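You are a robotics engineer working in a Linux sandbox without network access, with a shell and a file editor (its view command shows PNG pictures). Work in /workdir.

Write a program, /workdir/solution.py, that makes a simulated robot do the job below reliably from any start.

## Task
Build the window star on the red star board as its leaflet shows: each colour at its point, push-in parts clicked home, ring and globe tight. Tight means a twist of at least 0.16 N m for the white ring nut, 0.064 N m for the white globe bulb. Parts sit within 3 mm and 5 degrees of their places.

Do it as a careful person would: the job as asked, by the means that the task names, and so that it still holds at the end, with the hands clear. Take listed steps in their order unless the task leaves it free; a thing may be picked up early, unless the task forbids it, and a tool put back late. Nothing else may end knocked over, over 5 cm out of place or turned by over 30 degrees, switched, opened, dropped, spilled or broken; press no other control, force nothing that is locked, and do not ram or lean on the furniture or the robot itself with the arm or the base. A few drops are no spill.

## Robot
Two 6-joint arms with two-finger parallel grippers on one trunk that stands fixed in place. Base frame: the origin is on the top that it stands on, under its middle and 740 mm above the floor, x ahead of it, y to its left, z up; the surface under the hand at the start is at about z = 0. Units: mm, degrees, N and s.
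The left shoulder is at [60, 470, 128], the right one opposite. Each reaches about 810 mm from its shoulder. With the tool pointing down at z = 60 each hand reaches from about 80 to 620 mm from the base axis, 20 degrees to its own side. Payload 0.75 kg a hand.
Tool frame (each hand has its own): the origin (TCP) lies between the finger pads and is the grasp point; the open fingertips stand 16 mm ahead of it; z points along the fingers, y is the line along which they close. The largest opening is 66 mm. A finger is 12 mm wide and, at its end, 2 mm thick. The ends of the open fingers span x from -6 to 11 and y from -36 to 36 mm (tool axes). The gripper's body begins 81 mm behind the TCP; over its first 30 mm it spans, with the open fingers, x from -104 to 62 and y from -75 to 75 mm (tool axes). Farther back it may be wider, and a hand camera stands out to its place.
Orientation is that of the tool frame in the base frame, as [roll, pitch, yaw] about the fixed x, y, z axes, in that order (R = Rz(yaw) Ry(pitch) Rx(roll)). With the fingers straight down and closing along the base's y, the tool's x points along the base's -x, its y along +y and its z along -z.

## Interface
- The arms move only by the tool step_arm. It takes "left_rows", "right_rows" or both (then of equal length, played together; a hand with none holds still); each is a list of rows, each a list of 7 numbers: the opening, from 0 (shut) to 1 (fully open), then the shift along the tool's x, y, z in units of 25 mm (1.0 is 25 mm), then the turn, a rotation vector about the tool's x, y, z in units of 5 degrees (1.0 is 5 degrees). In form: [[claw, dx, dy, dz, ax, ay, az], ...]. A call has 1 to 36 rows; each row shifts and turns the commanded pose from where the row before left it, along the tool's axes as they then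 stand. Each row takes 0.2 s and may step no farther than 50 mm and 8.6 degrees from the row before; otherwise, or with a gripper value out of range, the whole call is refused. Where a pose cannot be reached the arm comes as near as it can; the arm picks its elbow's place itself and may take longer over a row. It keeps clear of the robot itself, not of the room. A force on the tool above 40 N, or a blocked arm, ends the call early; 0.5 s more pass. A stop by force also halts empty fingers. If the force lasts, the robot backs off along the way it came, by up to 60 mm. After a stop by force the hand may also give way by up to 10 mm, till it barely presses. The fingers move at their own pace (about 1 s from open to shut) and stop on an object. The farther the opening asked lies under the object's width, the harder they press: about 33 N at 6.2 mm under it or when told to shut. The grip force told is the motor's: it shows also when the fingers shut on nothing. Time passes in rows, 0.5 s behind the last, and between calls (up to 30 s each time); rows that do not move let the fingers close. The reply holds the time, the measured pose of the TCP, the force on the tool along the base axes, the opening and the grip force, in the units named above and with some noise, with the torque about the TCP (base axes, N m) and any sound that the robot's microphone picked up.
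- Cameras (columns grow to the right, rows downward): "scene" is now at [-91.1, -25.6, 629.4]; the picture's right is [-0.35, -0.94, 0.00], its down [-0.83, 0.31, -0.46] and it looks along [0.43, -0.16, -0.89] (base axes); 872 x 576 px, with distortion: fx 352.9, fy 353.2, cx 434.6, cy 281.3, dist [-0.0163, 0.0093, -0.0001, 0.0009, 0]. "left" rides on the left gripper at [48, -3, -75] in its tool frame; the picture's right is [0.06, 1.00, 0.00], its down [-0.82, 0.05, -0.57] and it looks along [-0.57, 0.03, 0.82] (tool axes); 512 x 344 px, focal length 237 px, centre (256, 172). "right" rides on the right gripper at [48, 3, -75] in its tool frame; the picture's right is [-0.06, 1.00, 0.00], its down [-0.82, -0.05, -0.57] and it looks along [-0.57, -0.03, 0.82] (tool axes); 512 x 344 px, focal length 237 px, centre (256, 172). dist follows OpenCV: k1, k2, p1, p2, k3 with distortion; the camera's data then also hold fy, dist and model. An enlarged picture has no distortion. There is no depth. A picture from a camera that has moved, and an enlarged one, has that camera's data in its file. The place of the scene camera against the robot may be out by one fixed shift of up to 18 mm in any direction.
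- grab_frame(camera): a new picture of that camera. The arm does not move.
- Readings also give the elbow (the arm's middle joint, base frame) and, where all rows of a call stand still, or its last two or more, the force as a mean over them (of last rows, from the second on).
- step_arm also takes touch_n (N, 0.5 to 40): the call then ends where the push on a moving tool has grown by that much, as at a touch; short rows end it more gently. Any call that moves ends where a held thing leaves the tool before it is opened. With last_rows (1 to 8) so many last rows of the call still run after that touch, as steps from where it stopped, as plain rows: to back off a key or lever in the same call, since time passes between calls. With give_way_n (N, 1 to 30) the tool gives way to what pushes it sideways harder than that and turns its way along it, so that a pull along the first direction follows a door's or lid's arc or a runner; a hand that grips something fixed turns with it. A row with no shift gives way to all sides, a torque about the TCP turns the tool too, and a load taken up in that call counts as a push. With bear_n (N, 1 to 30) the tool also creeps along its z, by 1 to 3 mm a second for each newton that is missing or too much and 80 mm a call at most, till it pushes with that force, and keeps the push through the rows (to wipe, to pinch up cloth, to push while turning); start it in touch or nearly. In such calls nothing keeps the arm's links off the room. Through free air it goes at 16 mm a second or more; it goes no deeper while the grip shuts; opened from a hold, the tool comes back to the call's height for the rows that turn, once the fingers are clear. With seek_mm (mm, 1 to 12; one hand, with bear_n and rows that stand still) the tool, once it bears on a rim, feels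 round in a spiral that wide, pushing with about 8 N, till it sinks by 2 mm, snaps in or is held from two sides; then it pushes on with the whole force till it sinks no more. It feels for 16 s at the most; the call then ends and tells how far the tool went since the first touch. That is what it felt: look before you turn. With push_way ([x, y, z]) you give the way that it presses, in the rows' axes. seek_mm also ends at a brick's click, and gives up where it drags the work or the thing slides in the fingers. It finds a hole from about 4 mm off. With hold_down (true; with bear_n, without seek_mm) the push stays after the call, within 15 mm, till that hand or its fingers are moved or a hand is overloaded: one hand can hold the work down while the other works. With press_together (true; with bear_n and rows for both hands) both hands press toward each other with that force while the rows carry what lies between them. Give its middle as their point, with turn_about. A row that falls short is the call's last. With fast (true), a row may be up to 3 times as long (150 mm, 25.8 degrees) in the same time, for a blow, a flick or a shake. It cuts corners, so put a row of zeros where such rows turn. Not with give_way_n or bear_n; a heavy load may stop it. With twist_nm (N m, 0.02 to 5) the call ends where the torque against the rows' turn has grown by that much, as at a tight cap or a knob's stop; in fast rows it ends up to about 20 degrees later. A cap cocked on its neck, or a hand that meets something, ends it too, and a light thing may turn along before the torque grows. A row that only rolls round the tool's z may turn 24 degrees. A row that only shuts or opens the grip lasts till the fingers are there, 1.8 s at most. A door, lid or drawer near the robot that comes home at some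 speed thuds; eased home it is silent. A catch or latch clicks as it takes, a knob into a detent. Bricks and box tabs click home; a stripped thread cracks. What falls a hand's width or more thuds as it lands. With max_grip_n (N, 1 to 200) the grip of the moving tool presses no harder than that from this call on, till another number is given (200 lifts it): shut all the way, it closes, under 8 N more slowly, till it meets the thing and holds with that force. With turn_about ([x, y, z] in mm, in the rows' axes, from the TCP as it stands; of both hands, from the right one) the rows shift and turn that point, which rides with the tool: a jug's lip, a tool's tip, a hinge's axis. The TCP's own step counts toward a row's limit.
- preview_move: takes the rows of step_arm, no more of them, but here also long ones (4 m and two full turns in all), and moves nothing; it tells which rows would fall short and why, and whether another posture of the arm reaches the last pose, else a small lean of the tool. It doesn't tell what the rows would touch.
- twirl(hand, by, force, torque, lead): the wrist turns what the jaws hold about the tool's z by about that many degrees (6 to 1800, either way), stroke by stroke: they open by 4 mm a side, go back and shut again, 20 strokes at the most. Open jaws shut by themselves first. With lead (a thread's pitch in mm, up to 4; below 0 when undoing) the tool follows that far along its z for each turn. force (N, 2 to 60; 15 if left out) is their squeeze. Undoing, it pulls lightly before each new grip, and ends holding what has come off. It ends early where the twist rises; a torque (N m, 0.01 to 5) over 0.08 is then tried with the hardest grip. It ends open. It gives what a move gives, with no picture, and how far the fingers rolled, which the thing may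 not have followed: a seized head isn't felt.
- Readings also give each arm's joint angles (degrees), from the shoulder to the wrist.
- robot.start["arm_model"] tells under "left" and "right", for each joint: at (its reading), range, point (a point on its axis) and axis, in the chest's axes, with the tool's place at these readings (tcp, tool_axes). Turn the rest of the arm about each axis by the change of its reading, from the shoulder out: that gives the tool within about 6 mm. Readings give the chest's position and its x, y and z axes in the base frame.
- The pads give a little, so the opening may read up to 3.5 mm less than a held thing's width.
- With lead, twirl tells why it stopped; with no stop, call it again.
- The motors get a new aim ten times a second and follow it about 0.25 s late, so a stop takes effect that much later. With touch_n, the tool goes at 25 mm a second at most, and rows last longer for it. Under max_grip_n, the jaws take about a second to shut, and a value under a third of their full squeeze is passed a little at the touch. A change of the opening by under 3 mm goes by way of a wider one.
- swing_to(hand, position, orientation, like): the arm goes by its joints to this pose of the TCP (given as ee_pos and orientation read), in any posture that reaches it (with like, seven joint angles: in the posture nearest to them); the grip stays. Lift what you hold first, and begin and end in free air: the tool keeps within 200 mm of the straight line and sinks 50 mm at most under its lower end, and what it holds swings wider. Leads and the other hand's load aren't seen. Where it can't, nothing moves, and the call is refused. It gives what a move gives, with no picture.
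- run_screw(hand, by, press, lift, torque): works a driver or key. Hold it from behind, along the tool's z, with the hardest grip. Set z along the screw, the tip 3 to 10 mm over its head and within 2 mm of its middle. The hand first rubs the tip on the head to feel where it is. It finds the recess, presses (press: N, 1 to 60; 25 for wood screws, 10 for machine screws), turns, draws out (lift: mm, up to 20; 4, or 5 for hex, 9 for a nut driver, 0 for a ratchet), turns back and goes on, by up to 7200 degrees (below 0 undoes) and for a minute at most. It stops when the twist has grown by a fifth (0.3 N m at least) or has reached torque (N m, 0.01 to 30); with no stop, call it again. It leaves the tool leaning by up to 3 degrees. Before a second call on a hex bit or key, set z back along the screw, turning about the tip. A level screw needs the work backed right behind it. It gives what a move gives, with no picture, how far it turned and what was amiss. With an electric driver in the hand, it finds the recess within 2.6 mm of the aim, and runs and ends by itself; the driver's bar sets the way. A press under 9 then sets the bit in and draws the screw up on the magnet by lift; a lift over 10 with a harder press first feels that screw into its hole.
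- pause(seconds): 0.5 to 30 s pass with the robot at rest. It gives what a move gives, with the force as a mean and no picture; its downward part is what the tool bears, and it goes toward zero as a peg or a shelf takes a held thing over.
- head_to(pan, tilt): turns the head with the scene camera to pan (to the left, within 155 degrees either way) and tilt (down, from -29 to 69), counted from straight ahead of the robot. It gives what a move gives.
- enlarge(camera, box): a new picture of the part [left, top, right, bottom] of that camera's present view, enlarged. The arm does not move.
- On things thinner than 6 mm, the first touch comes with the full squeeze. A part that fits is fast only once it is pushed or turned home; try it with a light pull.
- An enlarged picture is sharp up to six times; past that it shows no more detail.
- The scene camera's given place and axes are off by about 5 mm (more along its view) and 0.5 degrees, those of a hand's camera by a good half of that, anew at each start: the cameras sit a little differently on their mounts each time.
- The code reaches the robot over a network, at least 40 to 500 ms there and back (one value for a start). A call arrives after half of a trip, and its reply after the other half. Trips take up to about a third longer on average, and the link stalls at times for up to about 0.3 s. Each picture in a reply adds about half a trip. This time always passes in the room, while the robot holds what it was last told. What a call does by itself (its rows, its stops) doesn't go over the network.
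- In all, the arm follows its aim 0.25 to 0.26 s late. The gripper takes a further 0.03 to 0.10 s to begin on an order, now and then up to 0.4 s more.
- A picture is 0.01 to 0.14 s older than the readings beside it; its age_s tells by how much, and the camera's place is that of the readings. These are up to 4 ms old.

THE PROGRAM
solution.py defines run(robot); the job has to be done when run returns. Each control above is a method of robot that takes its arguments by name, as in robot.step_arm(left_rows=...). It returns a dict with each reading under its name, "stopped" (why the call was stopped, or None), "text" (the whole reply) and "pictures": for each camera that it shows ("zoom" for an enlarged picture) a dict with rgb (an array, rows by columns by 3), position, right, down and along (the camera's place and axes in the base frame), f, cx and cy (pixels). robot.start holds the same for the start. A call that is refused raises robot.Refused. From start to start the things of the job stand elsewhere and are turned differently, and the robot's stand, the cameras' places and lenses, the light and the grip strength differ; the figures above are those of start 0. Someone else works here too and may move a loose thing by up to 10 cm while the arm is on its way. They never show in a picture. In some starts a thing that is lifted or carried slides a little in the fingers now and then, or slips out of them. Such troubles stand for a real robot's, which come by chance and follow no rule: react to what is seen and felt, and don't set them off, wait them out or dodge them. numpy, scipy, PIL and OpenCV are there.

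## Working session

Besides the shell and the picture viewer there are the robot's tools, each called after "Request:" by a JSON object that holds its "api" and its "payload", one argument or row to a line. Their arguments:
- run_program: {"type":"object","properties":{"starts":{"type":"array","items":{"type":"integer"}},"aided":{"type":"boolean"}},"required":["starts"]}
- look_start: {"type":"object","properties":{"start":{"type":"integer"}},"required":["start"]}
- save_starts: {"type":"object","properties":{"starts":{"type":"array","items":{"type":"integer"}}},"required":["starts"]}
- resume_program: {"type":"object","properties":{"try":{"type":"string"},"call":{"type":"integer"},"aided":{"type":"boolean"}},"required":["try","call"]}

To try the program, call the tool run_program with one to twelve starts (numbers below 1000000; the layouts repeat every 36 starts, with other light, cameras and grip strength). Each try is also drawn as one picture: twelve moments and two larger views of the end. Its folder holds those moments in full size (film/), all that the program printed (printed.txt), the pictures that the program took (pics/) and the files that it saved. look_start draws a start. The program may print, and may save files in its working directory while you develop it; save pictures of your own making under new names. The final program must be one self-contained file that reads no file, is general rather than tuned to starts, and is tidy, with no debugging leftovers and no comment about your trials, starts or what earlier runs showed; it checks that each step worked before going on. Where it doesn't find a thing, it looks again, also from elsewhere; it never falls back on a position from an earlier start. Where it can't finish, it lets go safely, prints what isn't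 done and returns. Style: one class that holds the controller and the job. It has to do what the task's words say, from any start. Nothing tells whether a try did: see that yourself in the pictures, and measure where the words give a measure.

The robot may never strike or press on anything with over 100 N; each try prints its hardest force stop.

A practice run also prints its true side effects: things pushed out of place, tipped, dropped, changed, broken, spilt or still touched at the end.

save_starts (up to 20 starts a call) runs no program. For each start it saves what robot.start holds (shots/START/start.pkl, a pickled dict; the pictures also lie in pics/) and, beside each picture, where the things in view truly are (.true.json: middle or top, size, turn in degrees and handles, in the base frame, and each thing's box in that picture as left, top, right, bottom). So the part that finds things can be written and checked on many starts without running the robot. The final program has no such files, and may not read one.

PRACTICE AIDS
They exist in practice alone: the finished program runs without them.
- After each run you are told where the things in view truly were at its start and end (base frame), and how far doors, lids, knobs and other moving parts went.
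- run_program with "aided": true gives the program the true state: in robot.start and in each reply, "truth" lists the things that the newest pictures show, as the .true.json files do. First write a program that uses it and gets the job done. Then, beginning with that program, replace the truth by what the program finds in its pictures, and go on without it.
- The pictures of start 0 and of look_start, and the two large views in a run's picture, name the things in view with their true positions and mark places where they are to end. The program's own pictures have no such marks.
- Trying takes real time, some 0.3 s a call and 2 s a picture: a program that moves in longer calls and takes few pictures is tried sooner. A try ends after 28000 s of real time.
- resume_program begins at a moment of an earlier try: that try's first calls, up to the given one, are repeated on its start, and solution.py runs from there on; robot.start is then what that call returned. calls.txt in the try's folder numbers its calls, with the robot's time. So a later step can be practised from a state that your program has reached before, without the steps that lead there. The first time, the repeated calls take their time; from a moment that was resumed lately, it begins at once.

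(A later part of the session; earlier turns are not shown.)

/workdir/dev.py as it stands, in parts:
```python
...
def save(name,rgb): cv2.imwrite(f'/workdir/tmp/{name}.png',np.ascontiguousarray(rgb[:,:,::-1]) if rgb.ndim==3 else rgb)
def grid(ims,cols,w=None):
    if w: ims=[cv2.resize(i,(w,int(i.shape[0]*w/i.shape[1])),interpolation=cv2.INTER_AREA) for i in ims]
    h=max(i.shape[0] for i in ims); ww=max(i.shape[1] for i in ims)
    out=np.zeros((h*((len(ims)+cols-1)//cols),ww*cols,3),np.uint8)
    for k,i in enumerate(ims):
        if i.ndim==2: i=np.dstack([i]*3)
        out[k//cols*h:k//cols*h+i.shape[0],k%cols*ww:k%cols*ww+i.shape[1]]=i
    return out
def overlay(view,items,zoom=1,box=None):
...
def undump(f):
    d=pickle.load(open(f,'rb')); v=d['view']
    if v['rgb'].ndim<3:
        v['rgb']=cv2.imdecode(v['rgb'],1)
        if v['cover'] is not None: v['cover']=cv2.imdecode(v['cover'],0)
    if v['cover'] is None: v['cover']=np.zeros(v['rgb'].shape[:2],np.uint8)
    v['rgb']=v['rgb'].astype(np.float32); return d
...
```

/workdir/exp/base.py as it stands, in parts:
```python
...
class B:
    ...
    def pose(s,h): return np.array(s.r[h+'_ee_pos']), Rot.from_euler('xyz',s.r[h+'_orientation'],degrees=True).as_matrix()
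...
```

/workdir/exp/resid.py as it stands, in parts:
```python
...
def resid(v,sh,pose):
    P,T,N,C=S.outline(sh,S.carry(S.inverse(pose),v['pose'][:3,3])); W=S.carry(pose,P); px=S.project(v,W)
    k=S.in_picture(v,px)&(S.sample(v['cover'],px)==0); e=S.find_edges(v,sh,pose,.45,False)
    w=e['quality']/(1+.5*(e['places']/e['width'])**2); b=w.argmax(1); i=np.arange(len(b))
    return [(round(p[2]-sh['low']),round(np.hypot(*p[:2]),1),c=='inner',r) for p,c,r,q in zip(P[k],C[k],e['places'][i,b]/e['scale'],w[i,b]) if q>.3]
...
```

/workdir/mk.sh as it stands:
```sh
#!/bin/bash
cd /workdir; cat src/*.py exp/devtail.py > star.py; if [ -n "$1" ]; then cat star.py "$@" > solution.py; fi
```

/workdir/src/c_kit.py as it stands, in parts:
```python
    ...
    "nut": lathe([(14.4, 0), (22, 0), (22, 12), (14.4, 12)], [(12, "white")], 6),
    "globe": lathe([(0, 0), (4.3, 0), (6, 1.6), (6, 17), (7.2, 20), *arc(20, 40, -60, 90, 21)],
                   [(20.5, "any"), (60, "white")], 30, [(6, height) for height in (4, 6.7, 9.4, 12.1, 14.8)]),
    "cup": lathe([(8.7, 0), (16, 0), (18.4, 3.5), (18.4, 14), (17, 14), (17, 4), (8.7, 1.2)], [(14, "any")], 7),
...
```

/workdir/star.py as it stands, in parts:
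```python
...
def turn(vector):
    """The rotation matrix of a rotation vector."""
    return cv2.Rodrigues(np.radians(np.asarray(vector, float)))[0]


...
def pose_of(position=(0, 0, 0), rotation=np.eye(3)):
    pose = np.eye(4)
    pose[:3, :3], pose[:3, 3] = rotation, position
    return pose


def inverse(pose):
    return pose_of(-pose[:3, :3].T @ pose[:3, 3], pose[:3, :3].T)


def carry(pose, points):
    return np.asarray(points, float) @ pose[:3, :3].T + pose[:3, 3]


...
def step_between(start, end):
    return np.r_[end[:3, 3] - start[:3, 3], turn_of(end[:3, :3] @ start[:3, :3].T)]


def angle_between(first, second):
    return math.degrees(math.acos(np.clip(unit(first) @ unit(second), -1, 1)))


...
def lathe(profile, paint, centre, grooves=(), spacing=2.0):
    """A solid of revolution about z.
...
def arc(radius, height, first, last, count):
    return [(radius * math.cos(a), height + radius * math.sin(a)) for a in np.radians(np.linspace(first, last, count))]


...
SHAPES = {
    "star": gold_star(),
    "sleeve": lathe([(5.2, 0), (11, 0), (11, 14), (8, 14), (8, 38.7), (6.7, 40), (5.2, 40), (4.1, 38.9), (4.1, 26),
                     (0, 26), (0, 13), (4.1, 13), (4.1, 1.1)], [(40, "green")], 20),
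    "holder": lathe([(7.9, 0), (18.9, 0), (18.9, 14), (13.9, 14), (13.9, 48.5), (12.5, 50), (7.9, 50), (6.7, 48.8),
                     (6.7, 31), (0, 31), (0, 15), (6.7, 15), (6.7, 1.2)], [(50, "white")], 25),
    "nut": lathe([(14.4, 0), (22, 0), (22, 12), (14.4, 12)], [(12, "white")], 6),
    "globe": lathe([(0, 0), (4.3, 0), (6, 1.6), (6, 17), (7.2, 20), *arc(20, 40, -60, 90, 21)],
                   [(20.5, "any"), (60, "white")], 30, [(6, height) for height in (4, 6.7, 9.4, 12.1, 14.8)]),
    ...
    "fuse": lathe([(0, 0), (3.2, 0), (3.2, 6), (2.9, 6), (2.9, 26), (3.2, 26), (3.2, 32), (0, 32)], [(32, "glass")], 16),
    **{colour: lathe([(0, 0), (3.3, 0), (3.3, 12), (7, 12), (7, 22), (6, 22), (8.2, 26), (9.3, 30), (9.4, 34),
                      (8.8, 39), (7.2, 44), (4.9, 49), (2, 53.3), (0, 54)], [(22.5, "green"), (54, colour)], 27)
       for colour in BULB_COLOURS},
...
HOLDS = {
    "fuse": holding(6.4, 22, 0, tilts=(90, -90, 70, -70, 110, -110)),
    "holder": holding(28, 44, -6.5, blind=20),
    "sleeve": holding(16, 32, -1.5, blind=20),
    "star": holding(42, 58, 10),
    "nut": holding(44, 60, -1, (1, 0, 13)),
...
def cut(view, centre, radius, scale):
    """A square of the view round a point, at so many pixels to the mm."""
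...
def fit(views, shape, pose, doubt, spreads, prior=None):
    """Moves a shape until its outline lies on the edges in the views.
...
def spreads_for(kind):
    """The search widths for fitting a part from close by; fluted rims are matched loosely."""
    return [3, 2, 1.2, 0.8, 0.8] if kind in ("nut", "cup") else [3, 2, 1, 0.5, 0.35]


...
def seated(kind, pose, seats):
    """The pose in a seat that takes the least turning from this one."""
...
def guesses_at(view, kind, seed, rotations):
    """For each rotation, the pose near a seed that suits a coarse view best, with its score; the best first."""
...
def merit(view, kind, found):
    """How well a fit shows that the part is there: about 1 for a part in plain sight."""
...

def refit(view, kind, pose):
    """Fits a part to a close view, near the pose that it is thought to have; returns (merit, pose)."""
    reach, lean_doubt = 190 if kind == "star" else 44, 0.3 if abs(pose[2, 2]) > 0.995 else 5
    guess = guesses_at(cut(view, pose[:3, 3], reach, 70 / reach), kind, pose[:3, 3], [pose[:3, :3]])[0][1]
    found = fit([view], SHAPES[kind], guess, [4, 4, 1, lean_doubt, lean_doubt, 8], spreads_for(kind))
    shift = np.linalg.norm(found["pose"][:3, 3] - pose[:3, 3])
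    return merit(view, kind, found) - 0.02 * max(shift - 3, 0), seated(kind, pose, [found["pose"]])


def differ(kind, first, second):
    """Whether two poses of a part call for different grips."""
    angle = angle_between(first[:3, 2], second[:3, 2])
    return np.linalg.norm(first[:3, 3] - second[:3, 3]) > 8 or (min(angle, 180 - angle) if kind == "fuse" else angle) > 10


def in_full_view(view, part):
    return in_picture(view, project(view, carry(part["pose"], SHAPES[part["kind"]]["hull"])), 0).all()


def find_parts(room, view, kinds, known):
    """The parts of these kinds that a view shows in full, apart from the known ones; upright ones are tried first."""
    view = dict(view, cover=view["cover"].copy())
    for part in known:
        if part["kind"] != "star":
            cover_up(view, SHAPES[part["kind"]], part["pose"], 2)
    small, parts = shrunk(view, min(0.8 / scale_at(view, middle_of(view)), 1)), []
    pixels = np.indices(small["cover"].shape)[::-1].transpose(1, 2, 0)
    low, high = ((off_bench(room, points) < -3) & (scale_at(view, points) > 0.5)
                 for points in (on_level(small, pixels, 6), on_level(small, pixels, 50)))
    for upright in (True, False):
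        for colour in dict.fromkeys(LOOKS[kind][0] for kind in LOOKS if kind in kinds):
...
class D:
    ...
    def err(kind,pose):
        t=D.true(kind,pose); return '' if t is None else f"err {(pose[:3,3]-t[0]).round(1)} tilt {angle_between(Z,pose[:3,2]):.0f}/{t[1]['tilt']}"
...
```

View /workdir/tmp/a.png

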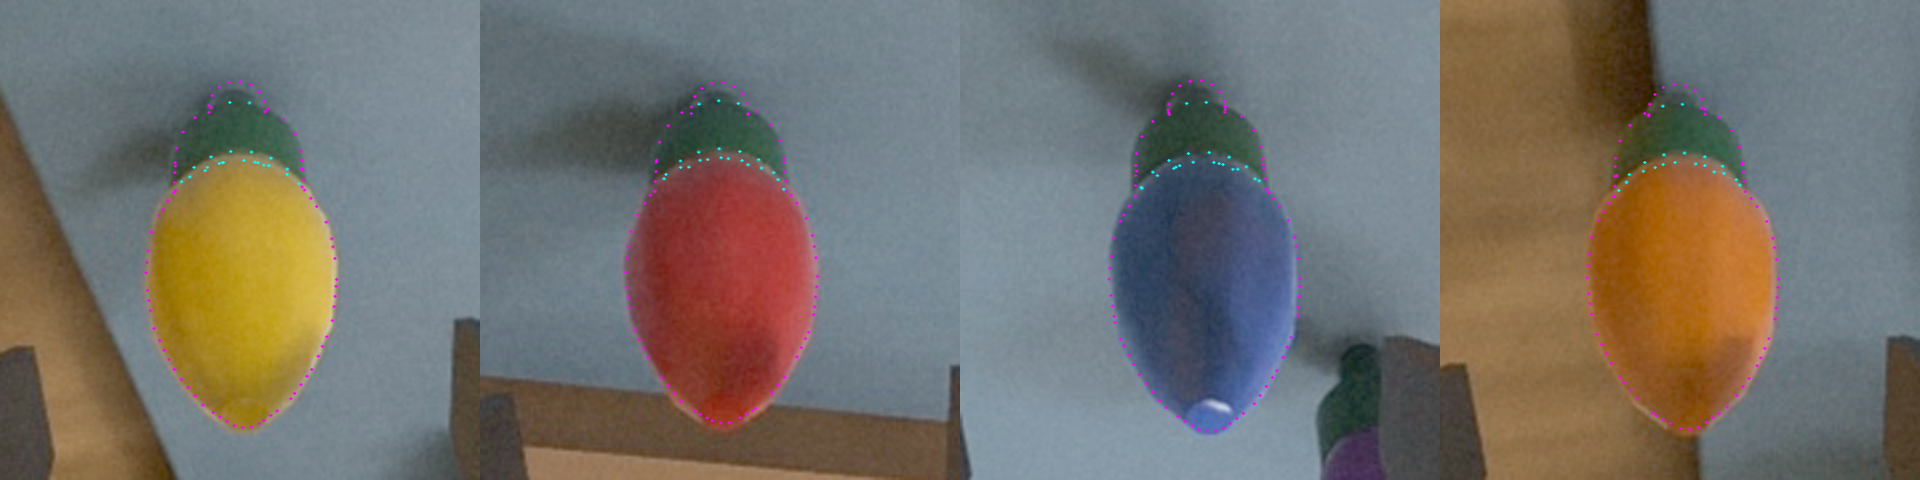

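```bash
cd /workdir && python - <<'EOF'
p='src/c_kit.py'; s=open(p).read()
a=s.index("lathe([(0, 0), (3.3, 0)"); b=s.index(', [(22.5, "green")')
s=s[:a]+'''lathe([(0, 0), (2.4, 0), (3.4, 1), (3.4, 12), (7.3, 12), (7.3, 22), (6.7, 22), (8.4, 26), (9.3, 30),
                      (9.3, 34), (8.7, 39), (7.2, 44), (4.9, 49), (2.1, 54), (0, 54)]'''+s[b:]
s=s.replace("*arc(20, 40, -60, 90, 21)","*arc(20.1, 40.1, -60, 90, 21)")
open(p,'w').write(s)
p='src/fb_find.py'; s=open(p).read()
a=s.index('def refit'); b=s.index('def differ')
s=s[:a]+'''def refit(view, kind, pose):
    """Fits a part to a close view, near the pose that it is thought to have; returns (merit, pose)."""
    def rated(guess):
        lean_doubt = 0.3 if upright else 5
        found = fit([view], SHAPES[kind], guess, [4, 4, 1, lean_doubt, lean_doubt, 8], spreads_for(kind))
        shift = np.linalg.norm(found["pose"][:3, 3] - centre)
        return merit(view, kind, found) - 0.02 * max(shift - 3, 0), seated(kind, pose, [found["pose"]])

    centre, reach, upright = pose[:3, 3], 190 if kind == "star" else 44, abs(pose[2, 2]) > 0.995
    rotations = [turn(Z * yaw) @ pose[:3, :3] for yaw in ([0] if upright else range(-40, 41, 10))]
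    guesses = guesses_at(cut(view, centre, reach, 70 / reach), kind, centre, rotations)
    return max((rated(guess) for _, guess in guesses[:3]), key=lambda rating: rating[0])


def fit_held(view, kind, held):
    """Fits a part to a view in the tool's frame; it may have slid or turned between the fingers."""
    def evidence(found):
        change = step_between(held, found["pose"]) / [4, 4, 4, 8, 8, 8]
        return np.sum(found.get("matched", 0.2) - 0.2) - min(np.linalg.norm(change), 3)

    shape = dict(SHAPES[kind], paint=[(0, "any")]) if kind == "fuse" else SHAPES[kind]
    pinch, spreads = pose_of(HOLDS[kind]["pinch"]), spreads_for(kind)
    starts = [pinch @ pose_of(Z * slide, turn(Y * angle)) @ inverse(pinch) @ held
              for slide, angle in ((0, 0), (6, 0), (-5, 0), (0, 12), (0, -12), (0, 25), (0, -25), (0, 40), (0, -40))]
    fits = [fit([view], shape, start, [3, 2, 2, 3, 3, 3], spreads) for start in starts]
    fits.append(fit([view], shape, held, [3, 2, 2, 1, 0.3, 1], spreads))
    return max(fits, key=evidence)


'''+s[b:]
open(p,'w').write(s)
EOF
./mk.sh; python exp/resid.py | head -1; cat > exp/held1.py <<'EOF'
import sys,time,re; sys.path[:0]=['/workdir']
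from dev import *
import star as S, collections
ims=[]; R=collections.defaultdict(list); t=time.time(); n=0
for run in sys.argv[1:]:
  log=open(f'/workdir/runs/{run}/log.txt').read(); first=False
  for f in sorted(glob.glob(f'/workdir/runs/{run}/v*_[lh][oe][ol]*.pkl')):
    k=f[:-4].split('_')[-1]
    if '_look_' in f: first=True; continue
    if not first: continue
    first=False; d=undump(f); r=S.fit_held(d['view'],k,d['prior']); n+=1; st=S.step_between(d['prior'],r['pose']); old=S.step_between(d['prior'],d['pose'])
    R['bulb' if k in S.BULB_COLOURS else k].append(np.r_[st,r['share']])
    if abs(st).max()>3.5 or abs(old).max()>4.5:
        i=int(f.split('/v')[-1][:4]); print(run[9:],i,k,st.round(1),round(r['share'],2),'old',old.round(1)[[0,2,4]],re.findall(rf'\[{i} \d+s\] held.*(err.*)',log))
        v=d['view']; v['rgb']=255*(v['rgb']/230)**.7; ims.append(overlay(v,[(S.SHAPES[k],r['pose'])],box=(r['pose'][:3,3],36,300)))
for k,x in R.items(): x=np.array(x); print(k,len(x),np.median(x,0),'mad',1.5*np.median(abs(x-np.median(x,0)),0),x[:,6].min().round(2))
print((time.time()-t)/n); save('a',grid(ims[:18],6))
EOF
python exp/held1.py 021_start1 021_start2 021_start8
```

```text
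yellow 0/2.4:+0.09 1/3.4:-0.38 12/7.3:-0.08 12/7.3i:-0.10 13/7.3:-0.05 15/7.3:-0.00 17/7.3:+0.17 19/7.3:+0.20 22/6.7i:+0.19 22/7.3:+0.42 22/7.3i:-0.27 23/7.1i:+0.24 25/8.0i:+0.24 26/8.4:+0.13 26/8.4i:+0.18 27/8.6:+0.03 29/9.1:+0.01 30/9.3:-0.08 31/9.3:-0.02 33/9.3:+0.02 34/9.3:-0.06 35/9.2:-0.06 36/9.0:-0.04 38/8.8:-0.01 39/8.7:-0.02 40/8.4:+0.04 42/8.0:+0.00 43/7.4:-0.09 44/7.2:-0.11 45/6.8:+0.06 46/6.1:+0.15 48/5.3:+0.07 49/4.9:-0.06 50/4.4:-0.05 52/3.5:-0.07 53/2.6:-0.11 54/2.1:-0.02 54/2.1i:+0.03
1 671 cup [-0.3  0.3  1.7  0.8 -4.1  0. ] 0.61 old [ 0.   1.3 -4.4] ['err [ 0.4  1.  -0.5] tilt 5/0']
1 829 orange [ 0.5  0.6 -0.1  1.4 -1.9 -0.4] 0.55 old [ 2.4 -2.7 -5.5] []
1 904 globe [-0.3 -0.1  1.5 -0.  -2.3 -0. ] 0.57 old [ -2.2   1.2 -14.3] ['err [2.  1.8 2.1] tilt 14/1']
1 1019 globe [ -2.2  -0.   -5.6   2.  -44.6   7.7] 0.54 old [-0.6  1.  -2.6] ['err [ 0.4 -0.6  0.9] tilt 3/4']
8 518 cup [ 1.   0.1  0.7  0.2 -4.1  0. ] 0.64 old [ 0.7  0.6 -0.2] ['err [-0.3  0.7 -0.3] tilt 2/1']
8 824 orange [ 0.9 -0.2 -0.4 -1.3 -1.7  0.2] 0.56 old [ 2.8 -3.5 -4.8] []
8 857 purple [ 0.9  0.3 -2.9  0.  -1.1 -0. ] 0.55 old [ -1.1   0.1 -31.6] []
8 889 globe [ 0.5  0.1  0.1  0.2 -2.6 -0. ] 0.56 old [ -0.9  -0.2 -11.7] ['err [1.4 1.6 1.5] tilt 12/1']
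8 968 globe [ -1.9  -0.5   1.9  -0.6 -14.7   0.3] 0.37 old [ -3.9   1.9 -27.8] ['err [ 5.6 -2.7  0.8] tilt 26/28']
8 1048 globe [ 2.1  1.  -0.2 -0.1 11.4  0.1] 0.52 old [ 2.4 -0.7 10.7] ['err [-0.5 -0.4  0.6] tilt 11/12']
fuse 3 [ 0.7  -0.87 -0.06  0.    0.03  0.26  0.69] mad [0.63 2.08 0.35 0.   0.12 0.22 0.01] 0.68
holder 3 [ 0.32 -0.42  0.21  0.1  -0.03 -0.    0.68] mad [0.24 0.28 0.4  0.15 0.14 0.   0.01] 0.66
sleeve 15 [ 0.01 -0.19 -0.01 -0.06  0.03  0.    0.66] mad [0.48 0.64 0.39 0.11 0.2  0.   0.05] 0.62
star 3 [ 0.88  0.5  -0.46 -0.16 -0.05 -0.01  0.82] mad [0.66 0.61 0.05 0.08 0.01 0.06 0.03] 0.8
nut 3 [ 0.85 -0.63 -0.57 -0.27 -0.04  0.    0.67] mad [0.07 0.27 1.03 0.59 0.2  0.   0.01] 0.65
cup 15 [ 0.73 -0.31 -0.67  0.62 -1.95 -0.01  0.61] mad [0.76 0.89 0.45 0.89 2.15 0.24 0.04] 0.57
bulb 15 [ 0.64  0.03 -0.52  0.02 -1.79 -0.    0.55] mad [0.36 0.76 1.02 0.37 0.22 0.1  0.04] 0.49
globe 6 [-0.18 -0.02  0.16  0.03 -2.46  0.05  0.53] mad [ 1.77  0.19  1.24  0.22 10.98  0.15  0.04] 0.37
0.15613420047457255
```

View /workdir/tmp/a.png

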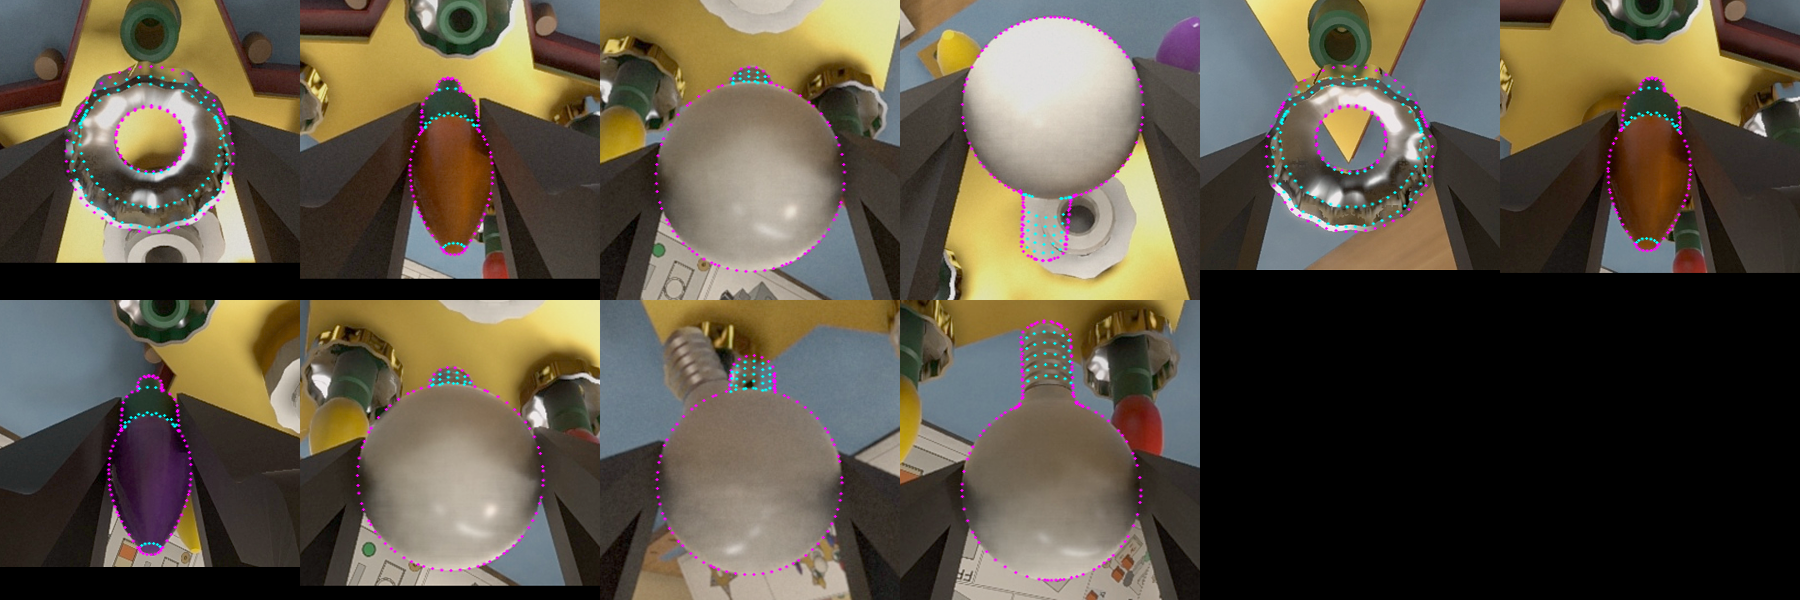

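```bash
cd /workdir && cat > tmp/t.py <<'EOF'
import sys; sys.path[:0]=['/workdir','/workdir/exp']
from dev import *
import star as S
from resid import resid
ims=[]
for f in ('8/v1048_held_globe','8/v0956_look_globe','8/v1037_look_globe','8/v0997_look_globe'):
    d=undump(f'/workdir/runs/021_start{f}.pkl'); v=d['view']
    if 'held' in f: p=S.fit_held(v,'globe',d['prior'])['pose']; print([(a,b,round(e,1)) for a,b,c,e in resid(v,S.SHAPES['globe'],p) if a<25 and not c])
    else: m,p=S.refit(v,'globe',d['prior']); print(m,S.angle_between(p[:3,2],S.Z),S.step_between(d['prior'],p))
    v['rgb']=255*(v['rgb']/230)**.7
    ims.append(overlay(v,[(S.SHAPES['globe'],p)],box=(S.carry(p,S.Z*-18),15,480) if 'held' in f else (p[:3,3],38,480)))
save('a',grid(ims,4))
EOF
python tmp/t.py | sed 's/np.float64//g'
```

```text
[(1, (5.2), (-0.7)), (3, (6.0), (-0.3)), (4, (6.0), (0.0)), (6, (6.0), (0.0)), (8, (6.0), (0.0)), (10, (6.0), (-0.1)), (12, (6.0), (-0.2)), (14, (6.0), (-0.0)), (16, (6.0), (-0.1)), (18, (6.3), (-0.1)), (19, (6.9), (0.1)), (21, (7.9), (0.2)), (22, (9.3), (0.0)), (23, (11.1), (0.0)), (1, (5.2), (-0.7)), (3, (6.0), (0.1)), (4, (6.0), (0.1)), (6, (6.0), (0.1)), (8, (6.0), (-0.2)), (10, (6.0), (-0.2)), (12, (6.0), (-0.1)), (14, (6.0), (-0.1)), (16, (6.0), (-0.1)), (18, (6.3), (-0.1)), (19, (6.9), (0.1)), (21, (7.9), (0.2)), (22, (9.3), (0.0)), (23, (11.1), (0.2)), (0, (4.3), (-0.5)), (0, (4.3), (-0.7)), (0, (4.3), (-0.6)), (0, (4.3), (-0.6)), (0, (4.3), (-0.7)), (0, (4.3), (-0.7)), (2, (6.0), (0.3)), (2, (6.0), (-0.7)), (2, (6.0), (-0.4)), (2, (6.0), (-0.3)), (2, (6.0), (-0.6)), (2, (6.0), (-0.7)), (2, (6.0), (0.3)), (4, (6.0), (0.1)), (4, (6.0), (0.0)), (4, (6.0), (0.1)), (7, (6.0), (0.1)), (7, (6.0), (0.2)), (7, (6.0), (0.0)), (9, (6.0), (-0.1)), (9, (6.0), (0.2)), (9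, (6.0), (-0.0)), (12, (6.0), (-0.1)), (12, (6.0), (0.2)), (12, (6.0), (-0.1)), (15, (6.0), (-0.2)), (15, (6.0), (-0.8)), (15, (6.0), (-0.3)), (17, (6.0), (0.0)), (17, (6.0), (-0.1)), (20, (7.2), (0.3)), (20, (7.2), (0.2)), (23, (10.1), (0.0)), (23, (10.1), (0.5)), (23, (10.1), (0.0)), (24, (12.2), (-0.3)), (24, (12.2), (-0.2)), (24, (12.2), (-0.1))]
0.7905014016292596 66.23180706202055 [-0.93  3.6  -0.69  9.55  1.55 21.38]
0.8627499566123843 59.5855424007549 [ 2.08 -1.31 -5.28  0.54 -0.6   0.73]
0.8789442471425589 125.0359483318736 [-0.3  -0.96 -1.34  1.8  -1.61  1.24]
```

View /workdir/tmp/a.png

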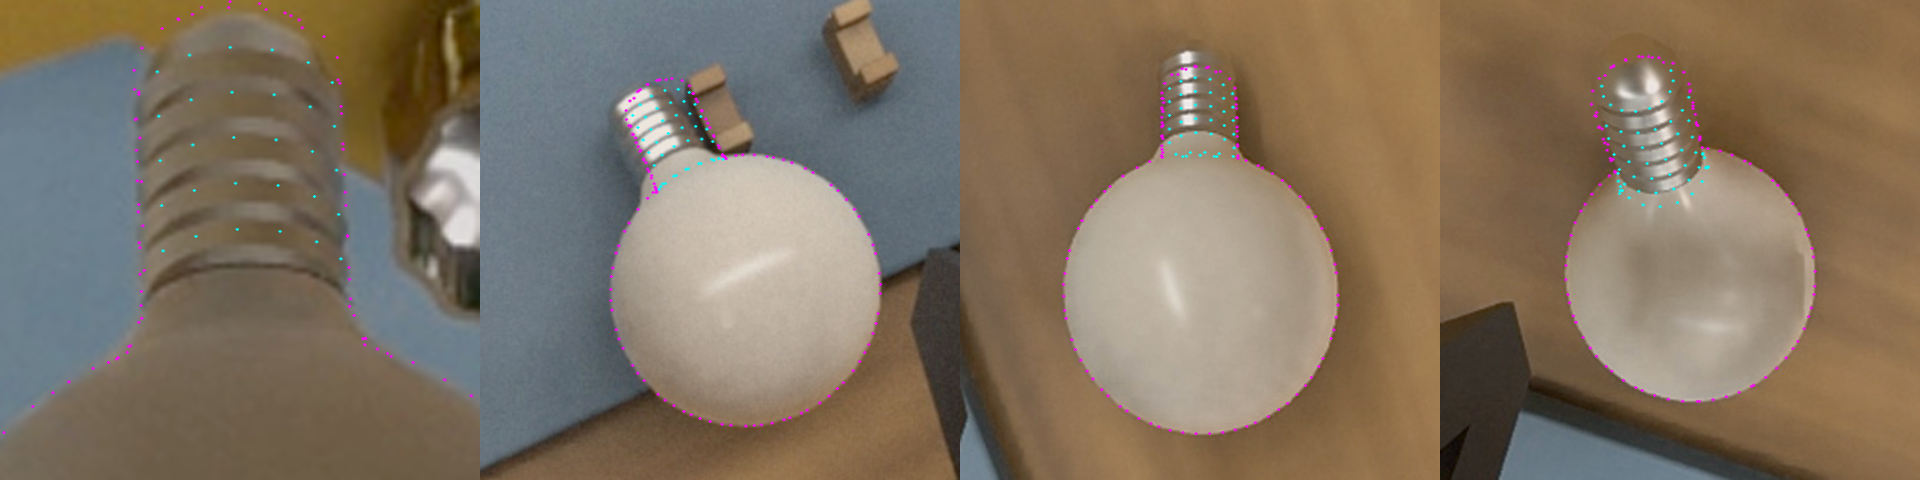

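```bash
cd /workdir && python - <<'EOF'
p='src/c_kit.py'; s=open(p).read()
s=s.replace("[(0, 0), (4.3, 0), (6, 1.6), (6, 17), (7.2, 20),","[(0, 0), (3.3, 0), (5.9, 3), (5.9, 17), (7.4, 20),")
s=s.replace("[(6, height) for height in (4, 6.7, 9.4, 12.1, 14.8)]","[(5.9, height) for height in (5.8, 8.6, 11.4, 14.2, 16.9)]")
open(p,'w').write(s)
p='src/fb_find.py'; s=open(p).read()
a=s.index('def refit'); b=s.index('def differ')
s=s[:a]+'''def likeliest(fits, prior):
    """The fit with the most edges to show for it, counting a change from the prior pose against it."""
    def evidence(found):
        change = np.linalg.norm(step_between(prior, found["pose"]) / [4, 4, 4, 2, 2, 2])
        return found["count"] * (1 - 0.33 / max(found["share"], 0.01)) - 2.5 * math.log1p(change ** 2) ** 0.5 - change / 5

    return max(fits, key=evidence)


def swivelled(view, found, prior):
    """A fit of the globe with its screw tried in all nearby directions about its ball."""
    ball = pose_of(Z * HOLDS["globe"]["height"])
    starts = [found["pose"] @ ball @ pose_of(0 * X, turn([*angles, 0])) @ inverse(ball)
              for angles in itertools.product(range(-35, 36, 7), repeat=2) if math.hypot(*angles) < 38]
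    return likeliest([found] + [fit([view], SHAPES["globe"], start, [2, 2, 2, 3, 3, 3], [0.7, 0.35]) for start in starts], prior)


def refit(view, kind, pose):
    """Fits a part to a close view, near the pose that it is thought to have; returns (merit, pose)."""
    def rating(found):
        return merit(view, kind, found) - 0.02 * max(np.linalg.norm(found["pose"][:3, 3] - centre) - 3, 0)

    centre, reach, upright = pose[:3, 3], 190 if kind == "star" else 44, abs(pose[2, 2]) > 0.995
    rotations = [turn(Z * yaw) @ pose[:3, :3] for yaw in ([0] if upright else range(-40, 41, 10))]
    guesses = guesses_at(cut(view, centre, reach, 70 / reach), kind, centre, rotations)
    doubt = [4, 4, 1, 0.3, 0.3, 8] if upright else [4, 4, 1, 5, 5, 8]
    found = max((fit([view], SHAPES[kind], guess, doubt, spreads_for(kind)) for _, guess in guesses[:3]), key=rating)
    if kind == "globe" and not upright:
        found = swivelled(view, found, found["pose"])
    return rating(found), seated(kind, pose, [found["pose"]])


def fit_held(view, kind, held):
    """Fits a part to a view in the tool's frame; it may have slid or turned between the fingers."""
    shape = dict(SHAPES[kind], paint=[(0, "any")]) if kind == "fuse" else SHAPES[kind]
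    pinch, spreads = pose_of(HOLDS[kind]["pinch"]), spreads_for(kind)
    starts = [pinch @ pose_of(Z * slide, turn(Y * angle)) @ inverse(pinch) @ held
              for slide, angle in ((0, 0), (6, 0), (-5, 0), (0, 12), (0, -12), (0, 25), (0, -25), (0, 40), (0, -40))]
    fits = [fit([view], shape, start, [3, 2, 2, 3, 3, 3], spreads) for start in starts]
    found = likeliest([fit([view], shape, held, [3, 2, 2, 1, 0.03, 1], spreads), *fits], held)
    return swivelled(view, found, held) if kind == "globe" else found


'''+s[b:]
open(p,'w').write(s)
EOF
./mk.sh; python tmp/t.py | tail -3; cp tmp/a.png tmp/b.png;  python exp/held1.py 021_start1 021_start2 021_start8; python -c "
from dev import *
save('a',grid([cv2.imread(f'tmp/{x}.png')[:,:,::-1] for x in 'ba'],1,1500))"
```

```text
0.7993442742483505 69.4289458117597 [-0.7   3.66 -0.15  8.29 -1.39 22.27]
0.8564297593285898 62.12944917181393 [ 1.99 -1.53 -5.17 -1.86  0.26  0.51]
0.9263358428392781 118.25060269462804 [-0.8  -1.46 -2.33  5.39 -7.39  2.3 ]
1 671 cup [-0.3  0.3  1.7  0.8 -4.1  0. ] 0.61 old [ 0.   1.3 -4.4] ['err [ 0.4  1.  -0.5] tilt 5/0']
1 829 orange [ 0.5  0.6 -0.1  1.4 -1.9 -0.4] 0.55 old [ 2.4 -2.7 -5.5] []
1 904 globe [-0.1 -0.1  1.5 -0.3 -1.1  0.1] 0.6 old [ -2.2   1.2 -14.3] ['err [2.  1.8 2.1] tilt 14/1']
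1 1019 globe [ -2.    2.5  -1.1  -3.  -18.9  -5.8] 0.77 old [-0.6  1.  -2.6] ['err [ 0.4 -0.6  0.9] tilt 3/4']
8 518 cup [ 1.   0.1  0.7  0.2 -4.1  0. ] 0.64 old [ 0.7  0.6 -0.2] ['err [-0.3  0.7 -0.3] tilt 2/1']
8 824 orange [ 0.9 -0.2 -0.4 -1.3 -1.7  0.2] 0.56 old [ 2.8 -3.5 -4.8] []
8 857 purple [ 0.9  0.3 -2.9  0.  -1.1 -0. ] 0.55 old [ -1.1   0.1 -31.6] []
8 889 globe [ 0.8  0.1  0.   0.2 -1.1 -0. ] 0.53 old [ -0.9  -0.2 -11.7] ['err [1.4 1.6 1.5] tilt 12/1']
8 968 globe [ -3.9  -0.7   2.4   0.3 -26.8  -0.1] 0.47 old [ -3.9   1.9 -27.8] ['err [ 5.6 -2.7  0.8] tilt 26/28']
8 1048 globe [ 2.1  1.  -0.2 -0.1 12.3  0.1] 0.61 old [ 2.4 -0.7 10.7] ['err [-0.5 -0.4  0.6] tilt 11/12']
fuse 3 [ 0.71 -0.87 -0.09  0.    0.    0.26  0.69] mad [0.6  2.08 0.4  0.   0.   0.22 0.01] 0.68
holder 3 [ 0.32 -0.42  0.21  0.1  -0.03 -0.    0.68] mad [0.24 0.28 0.4  0.15 0.14 0.   0.01] 0.66
sleeve 15 [ 0.01 -0.19 -0.05 -0.06  0.04  0.    0.66] mad [0.48 0.64 0.4  0.11 0.22 0.   0.05] 0.62
star 3 [ 0.88  0.5  -0.46 -0.16 -0.05 -0.01  0.82] mad [0.66 0.61 0.05 0.08 0.01 0.06 0.03] 0.8
nut 3 [ 0.85 -0.63 -0.62 -0.27 -0.    0.    0.67] mad [0.12 0.26 1.04 0.6  0.14 0.   0.01] 0.65
cup 15 [ 0.74 -0.31 -0.67  0.62 -1.68 -0.01  0.61] mad [0.78 0.89 0.66 0.68 2.52 0.24 0.04] 0.57
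bulb 15 [ 0.59  0.03 -0.37  0.02 -1.79 -0.    0.55] mad [0.43 0.76 1.09 0.37 0.43 0.1  0.04] 0.49
globe 6 [-0.04  0.04  0.12  0.   -1.07 -0.04  0.58] mad [ 2.04  0.66  1.19  0.32 11.19  0.12  0.06] 0.47
0.20569228369092185
```

View /workdir/tmp/a.png

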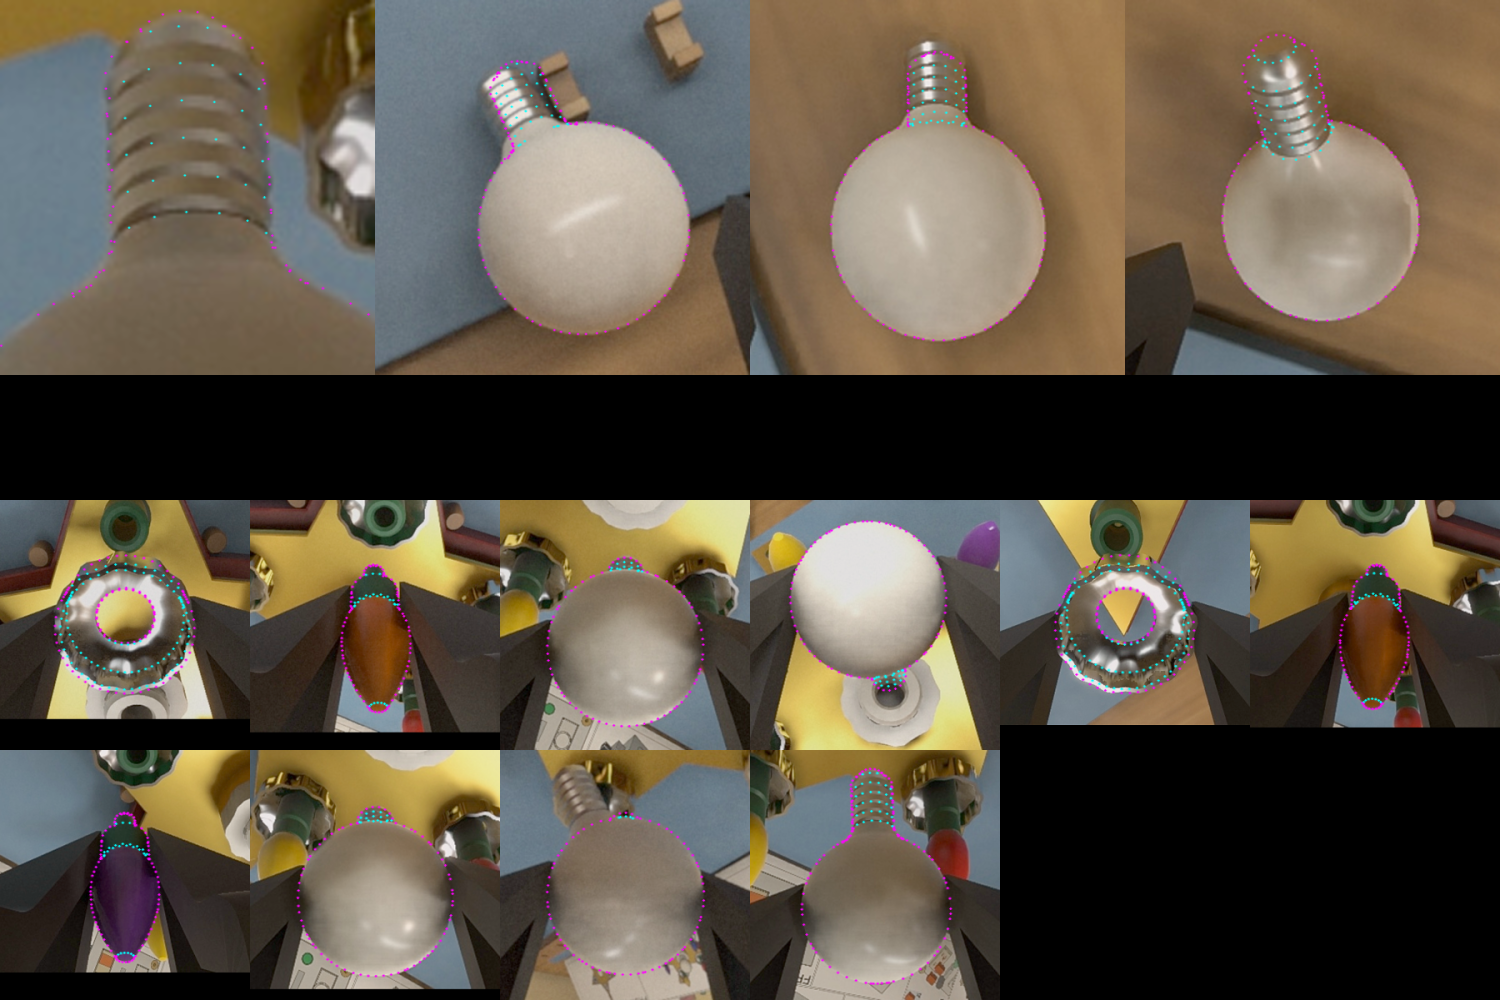

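```bash
cd /workdir && cat > tmp/t2.py <<'EOF'
import sys; sys.path[:0]=['/workdir','/workdir/exp']
from dev import *
import star as S, collections
from resid import resid
ims=[]
for kinds in (S.BULB_COLOURS,('cup',)):
  R=collections.defaultdict(list); n=0
  for run in '128':
    for f in sorted(glob.glob(f'/workdir/runs/021_start{run}/v*_[lh][oe][ol]*.pkl')):
        k=f[:-4].split('_')[-1]
        if '_look_' in f: first=True; continue
        if not first or k not in kinds: continue
        first=False; d=undump(f); v=d['view']; r=S.fit([v],S.SHAPES[k],d['prior'],[3,2,2,1,.03,1],S.spreads_for(k))
        for h,rad,inner,x in resid(v,S.SHAPES[k],r['pose']): R[(h,rad,inner)].append(x)
        n+=1
        if n%4==1: v['rgb']=255*(v['rgb']/200)**.6; ims.append(overlay(v,[(S.SHAPES[k],r['pose'])],box=(r['pose'][:3,3],24,480)))
  print(kinds[0],' '.join(f"{h}/{rad}{'i'*int(i)}:{np.median(x):+.2f}" for (h,rad,i),x in sorted(R.items()) if len(x)>5))
save('a',grid(ims,4))
EOF
python tmp/t2.py
```

```text
yellow 0/2.4:+0.05 1/3.4:-0.17 2/3.4:+0.03 4/3.4:+0.34 12/7.3:+0.00 12/7.3i:-0.04 13/7.3:+0.10 15/7.3:+0.08 17/7.3:+0.17 22/6.7i:+0.22 22/7.3i:-0.28 23/7.1i:+0.29 25/8.0:+0.23 26/8.4:+0.25 27/8.6:+0.37 29/9.1:+0.16 30/9.3:+0.02 31/9.3:+0.10 33/9.3:+0.14 34/9.3:-0.04 35/9.2:+0.18 36/9.0:+0.12 38/8.8:+0.11 39/8.7:+0.02 40/8.4:+0.21 42/7.9:+0.19 42/8.0:+0.22 43/7.4:+0.10 44/7.2:+0.05 45/6.8:+0.13 46/6.1:+0.26 48/5.3:+0.31 50/4.4:+0.16 52/3.5:+0.04 53/2.6:-0.08 54/2.1:-0.10 54/2.1i:+0.00
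cup 0/8.7:-0.04 0/16.0:+0.14 1/8.7:+0.08 1/8.7i:+0.20 4/17.0i:-0.19 4/18.4:+0.14 5/18.4:+0.11 7/17.0i:+0.01 7/18.4:+0.05 9/17.0i:-0.22 9/18.4:+0.04 11/17.0i:+0.04 11/18.4:+0.19 13/17.0i:-0.02 13/18.4:+0.01 14/17.0:+0.04 14/17.0i:+0.02 14/18.4:-0.05 14/18.4i:-0.05
```

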